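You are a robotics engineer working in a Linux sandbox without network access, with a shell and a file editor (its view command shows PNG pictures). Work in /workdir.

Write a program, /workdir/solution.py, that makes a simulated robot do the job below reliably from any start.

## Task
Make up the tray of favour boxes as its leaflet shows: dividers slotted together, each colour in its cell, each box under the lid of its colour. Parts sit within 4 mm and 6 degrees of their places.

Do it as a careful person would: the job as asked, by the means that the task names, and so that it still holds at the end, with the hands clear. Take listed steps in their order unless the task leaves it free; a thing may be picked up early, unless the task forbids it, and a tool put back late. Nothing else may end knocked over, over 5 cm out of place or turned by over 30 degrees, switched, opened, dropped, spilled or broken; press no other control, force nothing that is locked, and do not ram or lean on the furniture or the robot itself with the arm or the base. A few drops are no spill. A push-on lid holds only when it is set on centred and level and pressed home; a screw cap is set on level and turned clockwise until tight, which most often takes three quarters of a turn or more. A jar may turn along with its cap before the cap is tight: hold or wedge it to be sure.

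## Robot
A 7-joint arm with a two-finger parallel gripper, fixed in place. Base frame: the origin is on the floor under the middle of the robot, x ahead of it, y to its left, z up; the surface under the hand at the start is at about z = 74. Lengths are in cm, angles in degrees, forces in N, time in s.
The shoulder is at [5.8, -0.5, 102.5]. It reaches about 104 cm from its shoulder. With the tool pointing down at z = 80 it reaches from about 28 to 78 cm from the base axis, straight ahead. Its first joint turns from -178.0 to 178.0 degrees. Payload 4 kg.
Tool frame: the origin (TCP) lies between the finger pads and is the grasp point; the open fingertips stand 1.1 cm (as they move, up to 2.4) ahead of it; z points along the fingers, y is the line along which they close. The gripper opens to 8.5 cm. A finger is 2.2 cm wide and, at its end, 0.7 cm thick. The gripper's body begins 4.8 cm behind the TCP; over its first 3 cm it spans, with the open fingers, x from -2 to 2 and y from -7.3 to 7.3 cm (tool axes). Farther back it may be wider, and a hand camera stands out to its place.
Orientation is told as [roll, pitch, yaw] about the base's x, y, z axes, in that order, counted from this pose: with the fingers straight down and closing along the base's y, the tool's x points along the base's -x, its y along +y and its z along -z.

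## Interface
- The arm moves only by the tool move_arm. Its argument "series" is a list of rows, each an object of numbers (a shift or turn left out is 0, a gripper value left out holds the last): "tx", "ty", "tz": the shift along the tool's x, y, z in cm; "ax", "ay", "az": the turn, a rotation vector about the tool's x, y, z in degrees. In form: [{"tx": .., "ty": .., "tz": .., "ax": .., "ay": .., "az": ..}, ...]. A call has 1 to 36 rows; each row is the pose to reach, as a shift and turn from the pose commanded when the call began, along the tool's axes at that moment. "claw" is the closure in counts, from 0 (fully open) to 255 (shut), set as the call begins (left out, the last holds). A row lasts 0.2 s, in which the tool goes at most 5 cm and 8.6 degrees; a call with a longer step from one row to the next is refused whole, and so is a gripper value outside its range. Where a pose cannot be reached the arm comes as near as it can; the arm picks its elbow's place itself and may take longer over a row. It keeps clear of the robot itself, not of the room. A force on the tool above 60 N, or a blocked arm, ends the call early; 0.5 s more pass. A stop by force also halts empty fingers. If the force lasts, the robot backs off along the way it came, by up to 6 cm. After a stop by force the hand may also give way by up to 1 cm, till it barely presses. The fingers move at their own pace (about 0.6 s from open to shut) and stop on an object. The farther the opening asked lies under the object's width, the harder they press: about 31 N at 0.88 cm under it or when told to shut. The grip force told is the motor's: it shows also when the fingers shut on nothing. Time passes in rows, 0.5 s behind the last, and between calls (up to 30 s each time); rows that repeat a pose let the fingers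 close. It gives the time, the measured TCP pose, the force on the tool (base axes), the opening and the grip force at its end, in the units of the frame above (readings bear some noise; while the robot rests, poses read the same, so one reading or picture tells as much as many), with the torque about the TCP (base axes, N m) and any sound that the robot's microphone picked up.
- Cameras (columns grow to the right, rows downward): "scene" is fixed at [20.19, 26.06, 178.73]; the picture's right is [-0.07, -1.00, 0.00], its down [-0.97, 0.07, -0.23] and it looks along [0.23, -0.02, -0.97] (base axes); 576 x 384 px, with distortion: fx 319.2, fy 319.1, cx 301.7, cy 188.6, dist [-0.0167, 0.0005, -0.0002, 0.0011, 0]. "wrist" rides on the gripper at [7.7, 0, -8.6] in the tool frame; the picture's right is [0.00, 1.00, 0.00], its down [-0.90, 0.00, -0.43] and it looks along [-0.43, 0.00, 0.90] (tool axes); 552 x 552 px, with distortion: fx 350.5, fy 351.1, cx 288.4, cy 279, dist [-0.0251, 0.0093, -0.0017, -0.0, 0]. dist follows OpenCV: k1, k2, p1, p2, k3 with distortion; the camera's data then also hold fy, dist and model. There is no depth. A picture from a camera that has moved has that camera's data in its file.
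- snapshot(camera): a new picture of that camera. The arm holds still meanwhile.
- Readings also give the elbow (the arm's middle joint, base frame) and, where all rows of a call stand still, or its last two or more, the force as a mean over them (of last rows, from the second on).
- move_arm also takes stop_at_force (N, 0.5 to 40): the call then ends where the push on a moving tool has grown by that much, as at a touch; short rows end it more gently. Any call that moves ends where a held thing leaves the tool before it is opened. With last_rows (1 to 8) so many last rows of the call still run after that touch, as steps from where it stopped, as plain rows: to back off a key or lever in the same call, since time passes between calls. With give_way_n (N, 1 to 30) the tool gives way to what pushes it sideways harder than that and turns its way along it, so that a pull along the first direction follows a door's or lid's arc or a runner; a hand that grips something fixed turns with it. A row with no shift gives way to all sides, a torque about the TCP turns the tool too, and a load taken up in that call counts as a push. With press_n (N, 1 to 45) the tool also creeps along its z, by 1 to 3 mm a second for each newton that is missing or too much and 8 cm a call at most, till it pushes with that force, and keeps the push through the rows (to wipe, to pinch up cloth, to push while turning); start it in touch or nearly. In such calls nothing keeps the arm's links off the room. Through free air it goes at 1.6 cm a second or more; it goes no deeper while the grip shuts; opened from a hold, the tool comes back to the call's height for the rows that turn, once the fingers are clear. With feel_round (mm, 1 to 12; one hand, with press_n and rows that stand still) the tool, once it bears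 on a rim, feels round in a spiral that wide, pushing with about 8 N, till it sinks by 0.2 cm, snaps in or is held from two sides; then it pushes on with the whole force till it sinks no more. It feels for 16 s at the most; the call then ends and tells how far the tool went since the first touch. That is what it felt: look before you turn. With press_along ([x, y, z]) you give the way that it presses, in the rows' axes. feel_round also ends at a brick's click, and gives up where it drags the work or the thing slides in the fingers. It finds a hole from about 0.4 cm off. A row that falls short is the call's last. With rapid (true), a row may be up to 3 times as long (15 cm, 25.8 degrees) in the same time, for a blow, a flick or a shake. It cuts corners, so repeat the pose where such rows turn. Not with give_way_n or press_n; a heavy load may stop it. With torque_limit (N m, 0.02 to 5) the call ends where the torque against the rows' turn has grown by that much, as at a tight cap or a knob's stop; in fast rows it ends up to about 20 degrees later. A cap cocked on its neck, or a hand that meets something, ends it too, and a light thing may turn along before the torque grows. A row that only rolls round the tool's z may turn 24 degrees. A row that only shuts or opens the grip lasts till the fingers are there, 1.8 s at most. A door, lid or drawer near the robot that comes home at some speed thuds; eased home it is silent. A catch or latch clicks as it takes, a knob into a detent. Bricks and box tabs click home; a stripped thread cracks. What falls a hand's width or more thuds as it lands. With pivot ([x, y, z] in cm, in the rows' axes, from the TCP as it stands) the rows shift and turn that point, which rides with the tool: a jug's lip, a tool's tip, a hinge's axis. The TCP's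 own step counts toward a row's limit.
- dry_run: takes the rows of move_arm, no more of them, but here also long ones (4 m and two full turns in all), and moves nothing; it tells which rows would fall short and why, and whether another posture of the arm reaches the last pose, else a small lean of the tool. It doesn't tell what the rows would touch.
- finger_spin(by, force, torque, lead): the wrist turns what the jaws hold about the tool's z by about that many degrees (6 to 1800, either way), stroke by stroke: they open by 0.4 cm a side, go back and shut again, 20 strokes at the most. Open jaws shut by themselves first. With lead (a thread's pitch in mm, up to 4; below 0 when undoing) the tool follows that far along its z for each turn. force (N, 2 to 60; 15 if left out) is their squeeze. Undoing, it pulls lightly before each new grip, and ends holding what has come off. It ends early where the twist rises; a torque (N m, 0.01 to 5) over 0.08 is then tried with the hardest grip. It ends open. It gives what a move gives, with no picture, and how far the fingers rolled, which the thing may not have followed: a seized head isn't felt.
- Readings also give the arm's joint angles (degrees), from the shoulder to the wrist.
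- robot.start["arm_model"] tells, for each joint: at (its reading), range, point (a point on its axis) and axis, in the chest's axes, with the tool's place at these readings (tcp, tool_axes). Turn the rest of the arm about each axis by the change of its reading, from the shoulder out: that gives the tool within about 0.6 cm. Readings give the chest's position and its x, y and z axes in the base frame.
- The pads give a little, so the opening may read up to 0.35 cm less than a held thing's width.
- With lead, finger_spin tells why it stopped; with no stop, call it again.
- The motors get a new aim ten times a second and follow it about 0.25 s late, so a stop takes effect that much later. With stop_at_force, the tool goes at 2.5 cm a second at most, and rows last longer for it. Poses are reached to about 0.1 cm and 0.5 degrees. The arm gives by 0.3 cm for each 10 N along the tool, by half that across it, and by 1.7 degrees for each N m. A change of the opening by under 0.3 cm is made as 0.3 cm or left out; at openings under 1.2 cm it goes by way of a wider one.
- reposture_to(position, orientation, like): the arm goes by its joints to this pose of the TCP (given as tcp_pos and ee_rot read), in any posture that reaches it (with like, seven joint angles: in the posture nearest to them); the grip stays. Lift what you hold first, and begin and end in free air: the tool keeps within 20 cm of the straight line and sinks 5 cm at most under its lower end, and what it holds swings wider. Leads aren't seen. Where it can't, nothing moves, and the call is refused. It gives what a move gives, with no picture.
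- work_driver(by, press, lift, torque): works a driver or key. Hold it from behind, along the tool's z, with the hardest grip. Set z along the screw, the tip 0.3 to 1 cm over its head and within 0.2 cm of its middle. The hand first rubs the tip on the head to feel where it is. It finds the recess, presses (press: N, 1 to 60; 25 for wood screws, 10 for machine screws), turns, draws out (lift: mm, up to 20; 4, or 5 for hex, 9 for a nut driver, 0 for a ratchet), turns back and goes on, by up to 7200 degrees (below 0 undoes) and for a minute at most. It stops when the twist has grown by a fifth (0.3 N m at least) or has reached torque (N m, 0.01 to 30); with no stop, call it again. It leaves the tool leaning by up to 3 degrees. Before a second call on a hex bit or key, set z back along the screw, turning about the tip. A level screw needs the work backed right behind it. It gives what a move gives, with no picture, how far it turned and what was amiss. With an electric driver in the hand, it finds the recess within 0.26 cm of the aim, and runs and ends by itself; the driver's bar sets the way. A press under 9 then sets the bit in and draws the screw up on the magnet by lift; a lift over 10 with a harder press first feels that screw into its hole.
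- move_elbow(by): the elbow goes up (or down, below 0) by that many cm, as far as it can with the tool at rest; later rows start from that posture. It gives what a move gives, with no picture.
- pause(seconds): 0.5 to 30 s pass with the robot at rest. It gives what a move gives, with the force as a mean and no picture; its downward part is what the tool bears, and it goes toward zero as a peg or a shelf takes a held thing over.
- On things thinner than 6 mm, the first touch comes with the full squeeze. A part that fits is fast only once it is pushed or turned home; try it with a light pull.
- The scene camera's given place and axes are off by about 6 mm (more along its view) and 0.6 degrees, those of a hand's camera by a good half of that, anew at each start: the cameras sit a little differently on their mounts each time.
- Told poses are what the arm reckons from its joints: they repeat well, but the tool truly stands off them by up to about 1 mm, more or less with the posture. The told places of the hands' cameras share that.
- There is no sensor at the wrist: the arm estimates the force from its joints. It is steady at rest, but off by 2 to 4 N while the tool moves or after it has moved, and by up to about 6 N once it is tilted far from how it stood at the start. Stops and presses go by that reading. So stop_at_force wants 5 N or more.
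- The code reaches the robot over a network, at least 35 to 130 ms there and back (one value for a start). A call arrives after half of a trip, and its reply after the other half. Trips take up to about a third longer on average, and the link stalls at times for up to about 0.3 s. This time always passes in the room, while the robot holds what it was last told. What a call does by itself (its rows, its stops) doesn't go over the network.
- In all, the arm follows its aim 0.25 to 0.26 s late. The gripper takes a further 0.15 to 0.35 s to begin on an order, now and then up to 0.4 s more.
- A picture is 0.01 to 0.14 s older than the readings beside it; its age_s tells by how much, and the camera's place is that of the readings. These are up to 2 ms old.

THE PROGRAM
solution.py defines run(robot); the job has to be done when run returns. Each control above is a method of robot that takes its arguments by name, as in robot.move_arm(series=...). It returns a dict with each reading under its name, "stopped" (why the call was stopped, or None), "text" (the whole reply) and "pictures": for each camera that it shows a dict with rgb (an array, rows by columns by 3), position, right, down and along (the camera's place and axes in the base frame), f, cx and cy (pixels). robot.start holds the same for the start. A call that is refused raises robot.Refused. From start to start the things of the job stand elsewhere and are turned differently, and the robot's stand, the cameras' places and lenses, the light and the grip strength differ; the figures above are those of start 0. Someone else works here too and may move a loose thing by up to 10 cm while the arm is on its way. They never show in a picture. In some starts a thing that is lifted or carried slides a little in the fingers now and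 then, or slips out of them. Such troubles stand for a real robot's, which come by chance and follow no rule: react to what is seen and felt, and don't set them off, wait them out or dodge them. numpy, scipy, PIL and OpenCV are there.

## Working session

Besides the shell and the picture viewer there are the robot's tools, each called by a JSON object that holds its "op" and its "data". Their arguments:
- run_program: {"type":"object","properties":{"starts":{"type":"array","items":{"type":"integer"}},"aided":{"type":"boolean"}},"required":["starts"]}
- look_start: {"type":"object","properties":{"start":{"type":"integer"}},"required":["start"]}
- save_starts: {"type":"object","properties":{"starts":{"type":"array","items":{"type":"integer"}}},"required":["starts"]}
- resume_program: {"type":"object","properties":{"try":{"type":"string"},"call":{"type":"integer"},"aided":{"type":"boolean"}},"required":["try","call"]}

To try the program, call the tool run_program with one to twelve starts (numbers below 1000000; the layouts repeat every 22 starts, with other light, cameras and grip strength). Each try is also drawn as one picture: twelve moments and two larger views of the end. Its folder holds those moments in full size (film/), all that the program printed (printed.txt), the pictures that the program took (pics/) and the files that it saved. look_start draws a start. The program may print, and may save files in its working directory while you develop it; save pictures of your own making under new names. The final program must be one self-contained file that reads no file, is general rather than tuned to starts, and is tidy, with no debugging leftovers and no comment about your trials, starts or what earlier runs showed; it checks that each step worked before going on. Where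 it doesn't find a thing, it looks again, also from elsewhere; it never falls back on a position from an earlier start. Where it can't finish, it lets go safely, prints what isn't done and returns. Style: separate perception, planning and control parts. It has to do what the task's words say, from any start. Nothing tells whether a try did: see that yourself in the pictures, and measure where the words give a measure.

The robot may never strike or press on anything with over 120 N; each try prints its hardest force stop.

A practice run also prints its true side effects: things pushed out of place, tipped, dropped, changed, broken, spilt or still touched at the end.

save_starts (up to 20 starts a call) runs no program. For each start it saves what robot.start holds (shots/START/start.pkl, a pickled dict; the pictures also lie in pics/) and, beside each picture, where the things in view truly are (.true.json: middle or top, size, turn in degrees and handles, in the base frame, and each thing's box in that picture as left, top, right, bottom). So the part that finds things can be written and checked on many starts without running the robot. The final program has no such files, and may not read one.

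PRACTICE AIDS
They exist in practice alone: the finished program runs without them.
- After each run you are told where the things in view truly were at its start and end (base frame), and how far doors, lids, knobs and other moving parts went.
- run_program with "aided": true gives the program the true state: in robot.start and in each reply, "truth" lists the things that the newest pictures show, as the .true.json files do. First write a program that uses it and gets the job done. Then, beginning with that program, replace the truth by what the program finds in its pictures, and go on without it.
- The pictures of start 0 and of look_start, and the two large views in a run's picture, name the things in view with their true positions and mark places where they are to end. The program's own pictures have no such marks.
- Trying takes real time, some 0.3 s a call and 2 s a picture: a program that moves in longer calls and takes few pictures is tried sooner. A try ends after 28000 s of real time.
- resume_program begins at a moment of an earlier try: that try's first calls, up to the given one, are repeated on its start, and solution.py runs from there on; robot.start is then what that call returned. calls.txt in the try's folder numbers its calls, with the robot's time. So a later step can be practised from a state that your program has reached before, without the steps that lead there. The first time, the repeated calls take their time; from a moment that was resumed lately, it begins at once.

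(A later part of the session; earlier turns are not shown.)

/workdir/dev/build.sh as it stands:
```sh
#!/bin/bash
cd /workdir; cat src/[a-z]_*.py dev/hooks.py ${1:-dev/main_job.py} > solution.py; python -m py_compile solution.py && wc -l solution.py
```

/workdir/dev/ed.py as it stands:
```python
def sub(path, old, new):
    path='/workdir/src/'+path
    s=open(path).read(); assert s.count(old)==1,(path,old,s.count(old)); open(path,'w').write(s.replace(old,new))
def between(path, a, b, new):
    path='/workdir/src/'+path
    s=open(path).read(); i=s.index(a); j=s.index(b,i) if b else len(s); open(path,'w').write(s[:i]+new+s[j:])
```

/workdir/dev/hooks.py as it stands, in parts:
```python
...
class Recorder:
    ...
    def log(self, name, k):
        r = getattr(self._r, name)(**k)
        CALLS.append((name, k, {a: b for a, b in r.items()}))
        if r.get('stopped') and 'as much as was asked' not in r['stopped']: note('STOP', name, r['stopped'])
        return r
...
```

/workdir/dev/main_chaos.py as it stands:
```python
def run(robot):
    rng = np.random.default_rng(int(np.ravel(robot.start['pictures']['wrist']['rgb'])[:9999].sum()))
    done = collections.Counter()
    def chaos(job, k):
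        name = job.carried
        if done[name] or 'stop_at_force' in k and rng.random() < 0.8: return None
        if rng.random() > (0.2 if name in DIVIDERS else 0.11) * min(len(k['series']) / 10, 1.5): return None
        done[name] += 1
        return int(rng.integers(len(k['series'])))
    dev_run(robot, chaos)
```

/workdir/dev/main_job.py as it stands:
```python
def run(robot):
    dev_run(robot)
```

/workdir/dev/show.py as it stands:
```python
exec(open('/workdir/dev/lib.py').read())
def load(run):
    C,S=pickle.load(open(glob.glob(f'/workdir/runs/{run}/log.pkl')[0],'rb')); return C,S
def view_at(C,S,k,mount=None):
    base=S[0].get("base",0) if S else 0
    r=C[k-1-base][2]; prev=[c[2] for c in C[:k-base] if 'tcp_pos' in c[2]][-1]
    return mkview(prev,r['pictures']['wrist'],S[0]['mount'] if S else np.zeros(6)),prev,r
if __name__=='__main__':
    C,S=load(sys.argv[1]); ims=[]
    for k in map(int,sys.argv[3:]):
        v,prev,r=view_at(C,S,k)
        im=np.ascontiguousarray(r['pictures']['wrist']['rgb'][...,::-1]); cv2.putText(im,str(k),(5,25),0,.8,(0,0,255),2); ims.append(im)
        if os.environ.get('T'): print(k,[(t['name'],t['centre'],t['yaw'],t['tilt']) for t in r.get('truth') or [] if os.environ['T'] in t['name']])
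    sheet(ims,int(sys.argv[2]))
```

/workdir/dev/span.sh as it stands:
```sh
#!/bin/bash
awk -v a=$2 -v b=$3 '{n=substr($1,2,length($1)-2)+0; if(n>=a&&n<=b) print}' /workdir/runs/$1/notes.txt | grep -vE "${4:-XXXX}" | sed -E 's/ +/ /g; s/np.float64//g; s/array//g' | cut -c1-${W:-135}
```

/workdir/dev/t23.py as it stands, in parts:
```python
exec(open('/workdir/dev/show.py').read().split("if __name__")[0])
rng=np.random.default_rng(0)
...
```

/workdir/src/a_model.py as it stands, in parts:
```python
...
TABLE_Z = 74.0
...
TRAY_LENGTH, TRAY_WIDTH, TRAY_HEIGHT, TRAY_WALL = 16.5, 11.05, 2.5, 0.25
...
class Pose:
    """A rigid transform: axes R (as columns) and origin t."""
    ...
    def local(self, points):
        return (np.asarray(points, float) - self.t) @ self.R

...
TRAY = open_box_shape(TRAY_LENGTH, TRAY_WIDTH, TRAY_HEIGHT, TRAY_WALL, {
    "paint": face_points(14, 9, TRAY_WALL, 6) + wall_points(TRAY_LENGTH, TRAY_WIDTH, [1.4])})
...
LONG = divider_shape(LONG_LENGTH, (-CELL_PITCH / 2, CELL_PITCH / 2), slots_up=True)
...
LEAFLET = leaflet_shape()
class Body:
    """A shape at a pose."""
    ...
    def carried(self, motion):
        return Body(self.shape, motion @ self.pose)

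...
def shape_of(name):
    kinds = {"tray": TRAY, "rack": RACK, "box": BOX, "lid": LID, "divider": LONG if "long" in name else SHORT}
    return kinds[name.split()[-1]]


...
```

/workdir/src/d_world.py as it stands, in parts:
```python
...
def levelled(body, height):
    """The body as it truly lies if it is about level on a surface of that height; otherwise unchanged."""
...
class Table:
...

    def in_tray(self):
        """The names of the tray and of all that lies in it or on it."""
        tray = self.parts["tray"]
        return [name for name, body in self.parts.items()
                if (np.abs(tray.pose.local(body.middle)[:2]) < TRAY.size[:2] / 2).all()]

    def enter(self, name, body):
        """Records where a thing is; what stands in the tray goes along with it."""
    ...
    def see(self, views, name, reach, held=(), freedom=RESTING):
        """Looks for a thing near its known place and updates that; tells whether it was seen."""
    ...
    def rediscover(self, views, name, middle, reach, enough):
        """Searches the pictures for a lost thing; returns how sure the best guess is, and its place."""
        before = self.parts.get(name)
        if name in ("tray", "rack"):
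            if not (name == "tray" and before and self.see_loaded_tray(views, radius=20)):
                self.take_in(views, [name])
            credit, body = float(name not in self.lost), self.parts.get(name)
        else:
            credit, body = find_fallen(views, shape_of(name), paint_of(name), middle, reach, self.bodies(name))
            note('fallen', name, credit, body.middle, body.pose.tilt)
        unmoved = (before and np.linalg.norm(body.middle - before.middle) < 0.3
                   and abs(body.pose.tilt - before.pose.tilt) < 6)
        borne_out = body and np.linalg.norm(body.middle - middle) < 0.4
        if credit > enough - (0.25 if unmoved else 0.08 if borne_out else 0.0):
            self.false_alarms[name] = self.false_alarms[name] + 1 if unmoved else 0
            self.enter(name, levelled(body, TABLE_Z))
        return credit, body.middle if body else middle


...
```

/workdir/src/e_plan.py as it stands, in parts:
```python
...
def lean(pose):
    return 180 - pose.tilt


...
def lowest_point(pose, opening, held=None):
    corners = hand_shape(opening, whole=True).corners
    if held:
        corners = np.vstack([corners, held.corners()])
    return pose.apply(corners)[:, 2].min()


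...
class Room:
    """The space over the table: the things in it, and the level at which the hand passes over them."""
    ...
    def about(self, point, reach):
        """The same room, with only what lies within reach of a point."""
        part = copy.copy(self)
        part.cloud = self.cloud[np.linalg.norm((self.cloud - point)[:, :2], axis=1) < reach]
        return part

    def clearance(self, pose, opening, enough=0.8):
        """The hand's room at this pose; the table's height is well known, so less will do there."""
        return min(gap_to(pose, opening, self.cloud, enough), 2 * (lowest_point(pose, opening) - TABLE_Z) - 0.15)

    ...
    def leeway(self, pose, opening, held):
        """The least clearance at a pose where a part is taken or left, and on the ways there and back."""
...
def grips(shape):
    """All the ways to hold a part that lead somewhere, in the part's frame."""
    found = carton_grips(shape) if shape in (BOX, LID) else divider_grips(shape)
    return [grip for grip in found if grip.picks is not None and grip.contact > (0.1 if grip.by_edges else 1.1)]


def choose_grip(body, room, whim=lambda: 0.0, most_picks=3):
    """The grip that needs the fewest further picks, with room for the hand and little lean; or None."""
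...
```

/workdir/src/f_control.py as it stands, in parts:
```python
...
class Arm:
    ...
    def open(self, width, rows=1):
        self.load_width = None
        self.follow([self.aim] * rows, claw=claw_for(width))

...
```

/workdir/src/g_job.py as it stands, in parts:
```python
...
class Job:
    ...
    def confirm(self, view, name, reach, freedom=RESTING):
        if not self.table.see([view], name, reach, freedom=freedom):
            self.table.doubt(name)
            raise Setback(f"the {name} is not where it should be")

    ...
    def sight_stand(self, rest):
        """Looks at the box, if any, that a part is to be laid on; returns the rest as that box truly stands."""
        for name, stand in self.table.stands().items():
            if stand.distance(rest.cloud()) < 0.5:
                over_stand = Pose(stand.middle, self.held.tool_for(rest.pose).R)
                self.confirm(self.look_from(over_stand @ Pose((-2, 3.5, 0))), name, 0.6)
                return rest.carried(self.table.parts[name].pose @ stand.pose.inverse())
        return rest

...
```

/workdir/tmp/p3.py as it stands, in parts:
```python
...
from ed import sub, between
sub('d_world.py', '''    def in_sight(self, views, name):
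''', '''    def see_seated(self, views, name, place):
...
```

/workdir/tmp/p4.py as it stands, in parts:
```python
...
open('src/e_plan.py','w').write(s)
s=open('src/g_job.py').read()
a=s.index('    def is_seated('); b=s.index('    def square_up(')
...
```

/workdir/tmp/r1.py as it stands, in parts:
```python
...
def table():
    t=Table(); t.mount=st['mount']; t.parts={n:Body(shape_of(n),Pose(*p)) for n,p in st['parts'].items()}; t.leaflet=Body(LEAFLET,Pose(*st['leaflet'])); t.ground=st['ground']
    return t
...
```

```bash
cd /workdir && python3 - <<'E'
s=open('dev/show.py').read()
s=s.replace("    r=C[k-1-base][2];","    while C[k-1-base][0]!='snapshot': k-=1\n    r=C[k-1-base][2];")
open('dev/show.py','w').write(s)
exec(open('/workdir/dev/ed.py').read())
sub('g_job.py','''        if not self.table.see([view], name, reach, freedom=freedom):''','''        load = [self.held.carried(view.hand.pose)] if self.held else []
        if not self.table.see([view], name, reach, load, freedom):''')
E
python3 dev/show.py 037_start206 3 290 294 296 95 86 168 2>&1 | tail -1
cat > tmp/g1.py <<'E'
exec(open('/workdir/dev/lib.py').read())
for run,calls in (('037_start202',(118,136,153)),('037_start206',(92,109,126))):
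    C,S=pickle.load(open(f'/workdir/runs/{run}/log.pkl','rb'))
    for call in calls:
        s=[s for s in S if s['call']<=call][-1]
        parts={n:Body(shape_of(n),Pose(*p)) for n,p in s['parts'].items()}
        b=parts['long divider']; tray=parts['tray']
        room=Room([x for n,x in parts.items() if n!='long divider'],Body(LEAFLET,Pose(*s['leaflet'])),s['ground'],False)
        lv=levelled(b,TABLE_Z+TRAY_WALL)
        print(run,call,'local',tray.pose.local(b.middle),'tilt',round(b.pose.tilt,1),'pitch',round(b.pose.R[2,0],3),lv is not b,choose_grip(b,room) is not None,choose_grip(lv,room) is not None)
        near=room.about(b.middle,40); out=[]
        for g in grips(LONG):
            pose=lv.pose@g.on_part
            if g.by_edges and lean(pose)<10: out.append((round(near.clearance(pose,g.opening),2),round(near.leeway(pose,g.opening,g.held),2),g.picks,g.on_part.t.round(1).tolist(),round(lowest_point(pose,g.opening)-TABLE_Z,2)))
        print('   ',sorted(out,reverse=True)[:3])
E
python3 tmp/g1.py
```

```text
037_start202 118 local [0.006 1.253 0.2  ] tilt 90.0 pitch 0.0 True False True
    [(0.2, 0.15, 2, [6.6, 2.3, 1.1], np.float64(0.45)), (0.2, 0.15, 2, [4.6, 2.3, 1.1], np.float64(0.45)), (0.2, 0.15, 2, [0.0, 2.3, 1.1], np.float64(0.45))]
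037_start202 136 local [-0.012  1.273  0.2  ] tilt 90.0 pitch -0.0 True False True
    [(0.2, 0.15, 2, [6.6, 2.3, 1.1], np.float64(0.45)), (0.2, 0.15, 2, [4.6, 2.3, 1.1], np.float64(0.45)), (0.2, 0.15, 2, [0.0, 2.3, 1.1], np.float64(0.45))]
037_start202 153 local [-0.033  1.162  0.2  ] tilt 90.0 pitch -0.0 True False True
    [(0.2, 0.15, 2, [6.6, -2.3, 1.1], np.float64(0.45)), (0.2, 0.15, 2, [4.6, -2.3, 1.1], np.float64(0.45)), (0.2, 0.15, 2, [0.0, -2.3, 1.1], np.float64(0.45))]
037_start206 92 local [ 0.053 -1.249  0.2  ] tilt 90.0 pitch -0.0 True False True
    [(0.2, 0.15, 2, [6.6, 2.3, 1.1], np.float64(0.45)), (0.2, 0.15, 2, [6.6, 2.3, 1.1], np.float64(0.45)), (0.2, 0.15, 2, [4.6, 2.3, 1.1], np.float64(0.45))]
037_start206 109 local [-0.03  -1.357  0.2  ] tilt 90.0 pitch 0.0 True False True
    [(0.2, 0.15, 2, [6.6, -2.3, 1.1], np.float64(0.45)), (0.2, 0.15, 2, [6.6, -2.3, 1.1], np.float64(0.45)), (0.2, 0.15, 2, [4.6, -2.3, 1.1], np.float64(0.45))]
037_start206 126 local [-0.05  -1.357  0.2  ] tilt 90.0 pitch -0.0 True False True
    [(0.2, 0.15, 2, [6.6, -2.3, 1.1], np.float64(0.45)), (0.2, 0.15, 2, [6.6, -2.3, 1.1], np.float64(0.45)), (0.2, 0.15, 2, [4.6, -2.3, 1.1], np.float64(0.45))]
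```

View /workdir/tmp/m1.png

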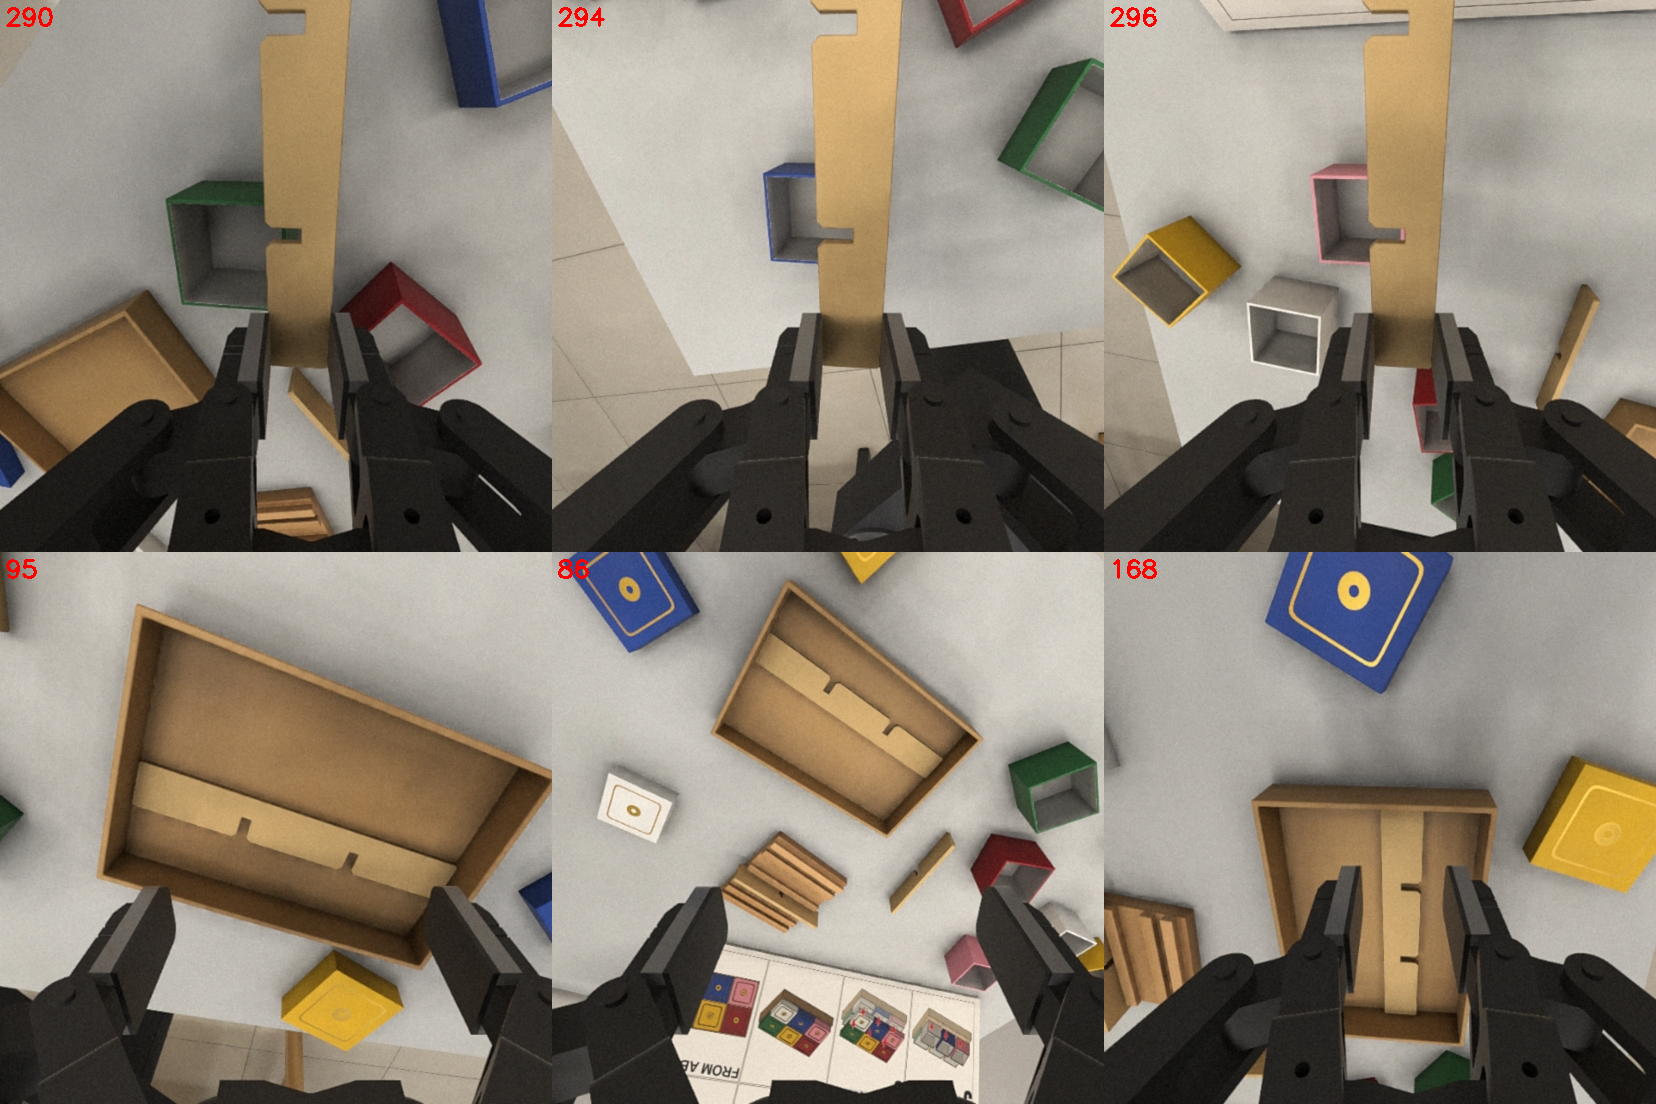

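```bash
cd /workdir && python3 - <<'E'
exec(open('/workdir/dev/ed.py').read())
sub('d_world.py','''    def in_tray(self):
        """The names of the tray and of all that lies in it or on it."""
        tray = self.parts["tray"]
        return [name for name, body in self.parts.items()
                if (np.abs(tray.pose.local(body.middle)[:2]) < TRAY.size[:2] / 2).all()]
''','''    def is_over_tray(self, body):
        tray = self.parts.get("tray")
        return bool(tray and (np.abs(tray.pose.local(body.middle)[:2]) < TRAY.size[:2] / 2).all())

    def in_tray(self):
        """The names of the tray and of all that lies in it or on it."""
        return [name for name, body in self.parts.items() if self.is_over_tray(body)]
''')
sub('d_world.py','self.enter(name, levelled(body, TABLE_Z))','self.enter(name, levelled(body, TABLE_Z + TRAY_WALL * self.is_over_tray(body)))')
sub('g_job.py','Pose((-2, 3.5, 0))','Pose((-2, 6, 0))')
E
grep -n "levelled" src/*.py; dev/build.sh dev/main_topple.py
```

```text
src/d_world.py:122:def levelled(body, height):
src/d_world.py:286:            self.enter(name, levelled(body, TABLE_Z + TRAY_WALL * self.is_over_tray(body)))
src/g_job.py:183:            self.table.parts[name] = levelled(self.table.parts[name], self.place_of(name).t[2])
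2487 solution.py
```

{"op": "run_program", "data": {"starts": [202,206,215,207,208,209], "aided": true}}

```text
start 202: the program ran to its end; ended at 468 s after 234 calls; force stops 0; side effects: none; picture: runs/038_start202/film.png
truly, at the start (base frame, cm): brown favour tray middle [49.9, 25.4, 75.2], turned -135.0 degrees; long slotted divider middle [68.4, 43.3, 76.1], turned -47.0 degrees; short slotted divider middle [62.8, 38.1, 76.1], turned -47.0 degrees; short slotted divider middle [65.6, 40.7, 76.1], turned -47.0 degrees; red favour box middle [28.0, 39.6, 76.0], turned 47.0 degrees; red favour box lid middle [74.5, 10.8, 74.8], turned -119.0 degrees; yellow favour box middle [32.4, 31.6, 76.0], turned -55.0 degrees; yellow favour box lid middle [89.8, 16.9, 74.8], turned -126.0 degrees; green favour box middle [36.4, 57.7, 76.0], turned 33.0 degrees; green favour box lid middle [69.3, -4.8, 74.8], turned 26.0 degrees; pink favour box middle [53.0, 48.9, 76.0], turned -146.0 degrees; pink favour box lid middle [63.9, 20.3, 74.8], turned 136.0 degrees; blue favour box middle [49.4, 39.6, 76.0], turned 157.0 degrees; blue favour box lid middle [59.2, 10.7, 74.8], turned 75.0 degrees; white favour box middle [43.0, 51.9, 76.0], turned 44.0 degrees; white favour box lid middle [87.9, 2.6, 74.8], turned -64.0 degrees
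truly, at the end (base frame, cm): brown favour tray middle [49.9, 25.4, 75.2], turned -136.0 degrees; long slotted divider middle [49.9, 25.4, 75.4], turned 45.0 degrees; short slotted divider middle [51.8, 27.3, 75.4], turned 134.0 degrees; short slotted divider middle [47.9, 23.5, 75.4], turned -45.0 degrees; red favour box middle [55.6, 27.2, 76.3], turned 44.0 degrees; red favour box lid middle [74.5, 10.8, 74.8], turned -119.0 degrees; yellow favour box middle [32.4, 31.6, 76.0], turned -55.0 degrees; yellow favour box lid middle [89.8, 16.9, 74.8], turned -126.0 degrees; green favour box middle [36.4, 57.7, 76.0], turned 33.0 degrees; green favour box lid middle [69.3, -4.8, 74.8], turned 26.0 degrees; pink favour box middle [53.0, 48.9, 76.0], turned -146.0 degrees; pink favour box lid middle [63.9, 20.3, 74.8], turned 136.0 degrees; blue favour box middle [49.4, 39.6, 76.0], turned 157.0 degrees; blue favour box lid middle [59.2, 10.7, 74.8], turned 75.0 degrees; white favour box middle [43.0, 51.9, 76.0], turned 44.0 degrees; white favour box lid middle [87.9, 2.6, 74.8], turned -64.0 degrees
mode 3
FAILED Unfinished('dev stop') {'first short divider': 1, 'long divider': 1}

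start 206: the program ran to its end; ended at 573 s after 289 calls; force stops 0; side effects: none; picture: runs/038_start206/film.png
truly, at the start (base frame, cm): brown favour tray middle [49.0, 22.3, 75.2], turned -53.0 degrees; long slotted divider middle [63.9, 38.5, 76.1], turned -62.0 degrees; short slotted divider middle [57.2, 34.9, 76.1], turned -62.0 degrees; short slotted divider middle [60.6, 36.7, 76.1], turned -62.0 degrees; red favour box middle [37.9, 39.8, 76.0], turned -30.0 degrees; red favour box lid middle [77.4, 1.4, 74.8], turned 5.0 degrees; yellow favour box middle [29.4, 59.4, 76.0], turned 91.0 degrees; yellow favour box lid middle [43.9, 10.6, 74.8], turned 20.0 degrees; green favour box middle [34.3, 31.7, 76.0], turned -172.0 degrees; green favour box lid middle [67.7, -4.4, 74.8], turned 36.0 degrees; pink favour box middle [42.4, 54.6, 76.0], turned 51.0 degrees; pink favour box lid middle [89.2, 22.0, 74.8], turned -179.0 degrees; blue favour box middle [24.2, 40.8, 76.0], turned 30.0 degrees; blue favour box lid middle [58.7, 10.0, 74.8], turned -173.0 degrees; white favour box middle [33.2, 51.7, 76.0], turned 43.0 degrees; white favour box lid middle [68.5, 23.4, 74.8], turned 40.0 degrees
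truly, at the end (base frame, cm): brown favour tray middle [49.0, 22.8, 75.2], turned -53.0 degrees; long slotted divider middle [49.0, 22.8, 75.4], turned 127.0 degrees; short slotted divider middle [47.3, 25.0, 75.4], turned -143.0 degrees; short slotted divider middle [50.6, 20.7, 75.4], turned -143.0 degrees; red favour box middle [48.0, 28.8, 76.3], turned -52.0 degrees; red favour box lid middle [77.4, 1.4, 74.8], turned 5.0 degrees; yellow favour box middle [29.4, 59.4, 76.0], turned 91.0 degrees; yellow favour box lid middle [43.9, 10.6, 74.8], turned 20.0 degrees; green favour box middle [34.3, 31.7, 76.0], turned -172.0 degrees; green favour box lid middle [67.7, -4.4, 74.8], turned 36.0 degrees; pink favour box middle [42.3, 55.1, 76.0], turned 49.0 degrees; blue favour box middle [24.2, 40.8, 76.0], turned 30.0 degrees; blue favour box lid middle [58.7, 10.0, 74.8], turned -173.0 degrees; white favour box middle [33.2, 51.8, 76.0], turned 44.0 degrees; white favour box lid middle [68.5, 23.4, 74.8], turned 40.0 degrees; divider rack middle [60.7, 36.7, 74.7], turned -62.0 degrees
mode 0
FAILED Unfinished('dev stop') {'first short divider': 1, 'long divider': 4}

start 215: the program ran to its end; ended at 433 s after 225 calls; force stops 0; side effects: none; picture: runs/038_start215/film.png
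truly, at the start (base frame, cm): brown favour tray middle [42.6, 26.5, 75.2], turned -48.0 degrees; long slotted divider middle [55.1, 41.0, 76.1], turned -73.0 degrees; short slotted divider middle [47.8, 38.8, 76.1], turned -73.0 degrees; short slotted divider middle [51.5, 39.9, 76.1], turned -73.0 degrees; red favour box middle [31.5, 20.5, 76.0], turned -70.0 degrees; red favour box lid middle [39.5, 11.0, 74.8], turned 102.0 degrees; yellow favour box middle [12.6, 41.3, 76.0], turned -142.0 degrees; yellow favour box lid middle [61.9, 27.8, 74.8], turned -137.0 degrees; green favour box middle [22.6, 29.3, 76.0], turned -131.0 degrees; green favour box lid middle [59.1, -5.2, 74.8], turned 71.0 degrees; pink favour box middle [30.7, 37.0, 76.0], turned -87.0 degrees; pink favour box lid middle [51.5, 5.3, 74.8], turned 119.0 degrees; blue favour box middle [35.7, 44.3, 76.0], turned -88.0 degrees; blue favour box lid middle [57.4, 14.7, 74.8], turned -118.0 degrees; white favour box middle [34.0, 59.5, 76.0], turned -43.0 degrees; white favour box lid middle [70.2, 9.8, 74.8], turned -30.0 degrees
truly, at the end (base frame, cm): brown favour tray middle [42.9, 26.8, 75.2], turned -46.0 degrees; long slotted divider middle [42.9, 26.8, 75.4], turned -46.0 degrees; short slotted divider middle [41.1, 28.8, 75.4], turned -136.0 degrees; short slotted divider middle [44.8, 24.8, 75.4], turned -137.0 degrees; red favour box middle [41.2, 32.6, 76.3], turned -46.0 degrees; red favour box lid middle [39.5, 11.0, 74.8], turned 102.0 degrees; yellow favour box middle [12.6, 41.3, 76.0], turned -142.0 degrees; yellow favour box lid middle [61.9, 27.8, 74.8], turned -137.0 degrees; green favour box middle [22.6, 29.3, 76.0], turned -131.0 degrees; green favour box lid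 middle [59.1, -5.2, 74.8], turned 71.0 degrees; pink favour box middle [30.7, 37.0, 76.0], turned -87.0 degrees; pink favour box lid middle [51.5, 5.3, 74.8], turned 119.0 degrees; blue favour box middle [35.7, 44.3, 76.0], turned -88.0 degrees; blue favour box lid middle [57.4, 14.7, 74.8], turned -118.0 degrees; white favour box middle [34.0, 59.5, 76.0], turned -43.0 degrees; white favour box lid middle [66.2, 13.1, 74.8], turned -29.0 degrees
mode 2
FAILED Unfinished('dev stop') {'first short divider': 1, 'long divider': 1}

start 207: the program ran to its end; ended at 469 s after 241 calls; force stops 0; side effects: none; picture: runs/038_start207/film.png
truly, at the start (base frame, cm): brown favour tray middle [48.9, 8.6, 75.2], turned 140.0 degrees; long slotted divider middle [64.4, 33.3, 76.1], turned -31.0 degrees; short slotted divider middle [60.5, 26.8, 76.1], turned -31.0 degrees; short slotted divider middle [62.4, 30.1, 76.1], turned -31.0 degrees; red favour box middle [39.1, 35.1, 76.0], turned 150.0 degrees; red favour box lid middle [84.5, 16.5, 74.8], turned 40.0 degrees; yellow favour box middle [48.9, 27.6, 76.0], turned -21.0 degrees; yellow favour box lid middle [72.4, -12.8, 74.8], turned 142.0 degrees; green favour box middle [31.7, 31.6, 76.0], turned -115.0 degrees; green favour box lid middle [76.9, 22.4, 74.8], turned 2.0 degrees; pink favour box middle [44.0, 46.3, 76.0], turned -37.0 degrees; pink favour box lid middle [63.3, 16.2, 74.8], turned -46.0 degrees; blue favour box middle [24.9, 38.9, 76.0], turned 84.0 degrees; blue favour box lid middle [70.6, 10.7, 74.8], turned 172.0 degrees; white favour box middle [55.2, 20.0, 76.0], turned -66.0 degrees; white favour box lid middle [73.3, 0.3, 74.8], turned -12.0 degrees
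truly, at the end (base frame, cm): brown favour tray middle [48.9, 9.1, 75.2], turned 141.0 degrees; long slotted divider middle [48.9, 9.1, 75.4], turned -39.0 degrees; short slotted divider middle [46.8, 10.8, 75.4], turned 51.0 degrees; short slotted divider middle [51.0, 7.4, 75.4], turned 51.0 degrees; red favour box middle [46.5, 14.6, 76.3], turned 141.0 degrees; red favour box lid middle [84.5, 16.5, 74.8], turned 40.0 degrees; yellow favour box middle [48.9, 27.6, 76.0], turned -21.0 degrees; yellow favour box lid middle [72.4, -12.8, 74.8], turned 142.0 degrees; green favour box middle [31.7, 31.6, 76.0], turned -115.0 degrees; green favour box lid middle [76.9, 22.4, 74.8], turned 2.0 degrees; pink favour box middle [44.0, 46.3, 76.0], turned -37.0 degrees; pink favour box lid middle [63.3, 16.2, 74.8], turned -46.0 degrees; blue favour box middle [24.9, 38.9, 76.0], turned 84.0 degrees; blue favour box lid middle [70.6, 10.7, 74.8], turned 172.0 degrees; white favour box middle [55.1, 20.0, 76.0], turned -66.0 degrees; white favour box lid middle [73.3, 0.3, 74.8], turned -12.0 degrees
mode 3
FAILED Unfinished('dev stop') {'first short divider': 2}

start 208: the program ran to its end; ended at 415 s after 227 calls; force stops 0; side effects: none; picture: runs/038_start208/film.png
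truly, at the start (base frame, cm): brown favour tray middle [39.6, 26.8, 75.2], turned 105.0 degrees; long slotted divider middle [64.6, 39.8, 76.1], turned -30.0 degrees; short slotted divider middle [60.8, 33.2, 76.1], turned -30.0 degrees; short slotted divider middle [62.7, 36.5, 76.1], turned -30.0 degrees; red favour box middle [29.8, 48.6, 76.0], turned -38.0 degrees; red favour box lid middle [48.0, 11.2, 74.8], turned 178.0 degrees; yellow favour box middle [26.2, 38.2, 76.0], turned 52.0 degrees; yellow favour box lid middle [69.2, 17.2, 74.8], turned -90.0 degrees; green favour box middle [38.2, 46.2, 76.0], turned 115.0 degrees; green favour box lid middle [59.6, 10.3, 74.8], turned -34.0 degrees; pink favour box middle [46.3, 56.4, 76.0], turned -112.0 degrees; pink favour box lid middle [66.7, 1.0, 74.8], turned -166.0 degrees; blue favour box middle [23.1, 53.8, 76.0], turned 127.0 degrees; blue favour box lid middle [77.0, 26.0, 74.8], turned -30.0 degrees; white favour box middle [51.3, 40.4, 76.0], turned -4.0 degrees; white favour box lid middle [53.8, 4.1, 74.8], turned 156.0 degrees
truly, at the end (base frame, cm): brown favour tray middle [39.9, 26.5, 75.2], turned 105.0 degrees; long slotted divider middle [39.9, 26.5, 75.4], turned 105.0 degrees; short slotted divider middle [39.2, 29.1, 75.4], turned 15.0 degrees; short slotted divider middle [40.6, 23.9, 75.4], turned 16.0 degrees; red favour box middle [41.2, 32.4, 76.3], turned -74.0 degrees; red favour box lid middle [48.0, 11.2, 74.8], turned 178.0 degrees; yellow favour box middle [26.2, 38.2, 76.0], turned 52.0 degrees; yellow favour box lid middle [69.2, 17.2, 74.8], turned -90.0 degrees; green favour box middle [38.2, 46.2, 76.0], turned 115.0 degrees; green favour box lid middle [59.6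, 10.3, 74.8], turned -34.0 degrees; pink favour box middle [46.3, 56.4, 76.0], turned -112.0 degrees; pink favour box lid middle [66.7, 1.0, 74.8], turned -166.0 degrees; blue favour box middle [23.1, 53.8, 76.0], turned 127.0 degrees; blue favour box lid middle [77.0, 26.0, 74.8], turned -30.0 degrees; white favour box middle [51.3, 40.4, 76.0], turned -4.0 degrees; white favour box lid middle [53.8, 4.1, 74.8], turned 156.0 degrees
mode 3
FAILED Unfinished('dev stop') {'first short divider': 1}

start 209: the program ran to its end; ended at 502 s after 261 calls; force stops 0; side effects: none; picture: runs/038_start209/film.png
truly, at the start (base frame, cm): brown favour tray middle [40.3, 33.6, 75.2], turned 118.0 degrees; long slotted divider middle [55.1, 48.7, 76.1], turned -56.0 degrees; short slotted divider middle [48.7, 44.4, 76.1], turned -56.0 degrees; short slotted divider middle [51.9, 46.5, 76.1], turned -56.0 degrees; red favour box middle [12.9, 57.6, 76.0], turned 165.0 degrees; red favour box lid middle [54.2, 20.7, 74.8], turned 178.0 degrees; yellow favour box middle [28.0, 28.8, 76.0], turned 49.0 degrees; yellow favour box lid middle [73.8, 24.2, 74.8], turned -24.0 degrees; green favour box middle [26.8, 52.2, 76.0], turned 156.0 degrees; green favour box lid middle [60.5, 0.8, 74.8], turned -39.0 degrees; pink favour box middle [35.0, 67.3, 76.0], turned -176.0 degrees; pink favour box lid middle [65.2, 18.0, 74.8], turned -156.0 degrees; blue favour box middle [20.0, 36.9, 76.0], turned 63.0 degrees; blue favour box lid middle [60.1, 26.2, 74.8], turned -47.0 degrees; white favour box middle [37.5, 52.2, 76.0], turned 62.0 degrees; white favour box lid middle [66.3, 34.7, 74.8], turned -159.0 degrees
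truly, at the end (base frame, cm): brown favour tray middle [40.1, 33.7, 75.2], turned 118.0 degrees; long slotted divider middle [40.1, 33.7, 75.4], turned 118.0 degrees; short slotted divider middle [38.8, 36.0, 75.4], turned -152.0 degrees; short slotted divider middle [41.4, 31.2, 75.4], turned -152.0 degrees; red favour box middle [40.1, 39.8, 76.3], turned 118.0 degrees; red favour box lid middle [54.2, 20.7, 74.8], turned 178.0 degrees; yellow favour box middle [28.0, 28.8, 76.0], turned 49.0 degrees; yellow favour box lid middle [73.8, 24.2, 74.8], turned -24.0 degrees; green favour box middle [26.8, 52.2, 76.0], turned 156.0 degrees; green favour box lid middle [60.5, 0.8, 74.8], turned -39.0 degrees; pink favour box middle [35.0, 67.3, 76.0], turned -176.0 degrees; blue favour box middle [20.0, 36.9, 76.0], turned 63.0 degrees; blue favour box lid middle [60.1, 26.2, 74.8], turned -47.0 degrees; white favour box middle [37.5, 52.2, 76.0], turned 62.0 degrees; white favour box lid middle [66.3, 34.7, 74.8], turned -159.0 degrees; divider rack middle [52.0, 46.6, 74.7], turned -56.0 degrees
mode 3
FAILED Unfinished('dev stop') {'long divider': 3, 'first short divider': 1}
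```

```bash
cd /workdir && for r in 206 209 215; do echo "#### $r"; W=110 dev/span.sh 038_start$r 60 420 'settle| sup |feel|slots|loaded|\] fallen 0|seated|File|Trace|raise|self\.|job\.|gripped|short divider \(0|box \(0|placed|\^|return|Unfin|if ' | head -24; done; grep -h "placed .*short" runs/03[678]_*/notes.txt | sed -E 's/.*\] [0-9.]+ \[/[/' | awk '{printf "%s ", $3=="" ? $0 : $0; print ""}' | python3 -c "
import sys,re
print(sorted(float(re.findall(r'\[([^\]]*)\]',l)[0].split()[2]) for l in sys.stdin))"; dev/build.sh dev/main_chaos.py
```

```text
#### 206
[61] TOPPLE 0
[72] SETBACK first short divider the long divider is not where it should be
[91] fallen long divider 0.81 [47.82 21.78 74.47] 91.33
[91] ===== long divider (2, ([127.13, -0. , -0. ]), 3.0)
[108] ===== long divider (1, ([-119.58, 0. , -55. ]), (3.52))
[114] SETBACK long divider the jaws are empty
[124] fallen long divider 0.77 [39.78 38.68 78.17] 90.61
[124] ===== long divider (2, ([-89.87, -0.1 , -0.61]), 3.0)
[138] ===== long divider (1, ([-128.69, -0. , -55. ]), (3.52))
[144] STOP move_arm stopped in row 1: the held thing left the tool; the commanded pose is now the measured one
[144] SETBACK long divider the jaws are empty
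[154] fallen long divider 0.68 [42.91 54.86 78.3 ] 99.44
[154] ===== long divider (2, ([-152.53, -18.27, -26.9 ]), 3.0)
[157] SETBACK long divider the long divider is not where it should be
[167] fallen long divider 0.74 [42.96 54.82 78.24] 90.49
[167] ===== long divider (1, ([-143.54, -0.07, -55.49]), (3.52))
[174] SETBACK long divider the jaws are empty
[184] fallen long divider 0.73 [42.82 55.07 78.21] 90.87
[184] ===== long divider (1, ([-150.83, -0.11, -55.87]), (3.52))
[203] ===== long divider (0, ([75., -0., 6.]), 1.7)
#### 209
[74] TOPPLE 3
[83] SETBACK first short divider the jaws are empty
[93] fallen long divider 0.76 [41.37 34.28 74.47] 92.9
[103] fallen first short divider 0.72 [38.08 37.58 75.68] 10.74
[119] ===== long divider (2, ([118.06, -0. , 0. ]), 3.0)
[122] SETBACK long divider the long divider has shifted
[122] ===== long divider (2, ([116.32, 0. , 0. ]), 3.0)
[134] SETBACK long divider the white box is not where it should be
[153] fallen white box 0.86 [37.5 52.28 75.96] 0.13
[153] ===== long divider (1, ([-104.87, -0. , 60. ]), (3.2))
[171] ===== long divider (0, ([-30., -0., -6.]), 1.7)
#### 215
[68] SETBACK first short divider the jaws are empty
[78] fallen long divider 0.8 [41.51 25.68 74.47] 91.23
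[88] fallen first short divider 0.72 [39.56 29.83 76.54] 17.77
[103] ===== long divider (2, ([131.65, 0. , -0. ]), 3.0)
[106] SETBACK long divider the long divider has shifted
[106] ===== long divider (2, ([133.61, 0. , -0. ]), 3.0)
[124] ===== long divider (1, ([-159.69, -0. , -55. ]), (3.52))
[139] ===== long divider (0, ([165., -0., -2.]), 1.7)
[-0.0, 0.01, 0.01, 0.01, 0.02, 0.02, 0.03, 0.03, 0.04, 0.04, 0.05, 0.06, 0.06, 0.06, 0.07, 0.07, 0.07, 0.08, 0.08, 0.08, 0.09, 0.09, 0.12, 0.42, 0.44, 0.44, 0.46, 0.47, 0.99]
2472 solution.py
```

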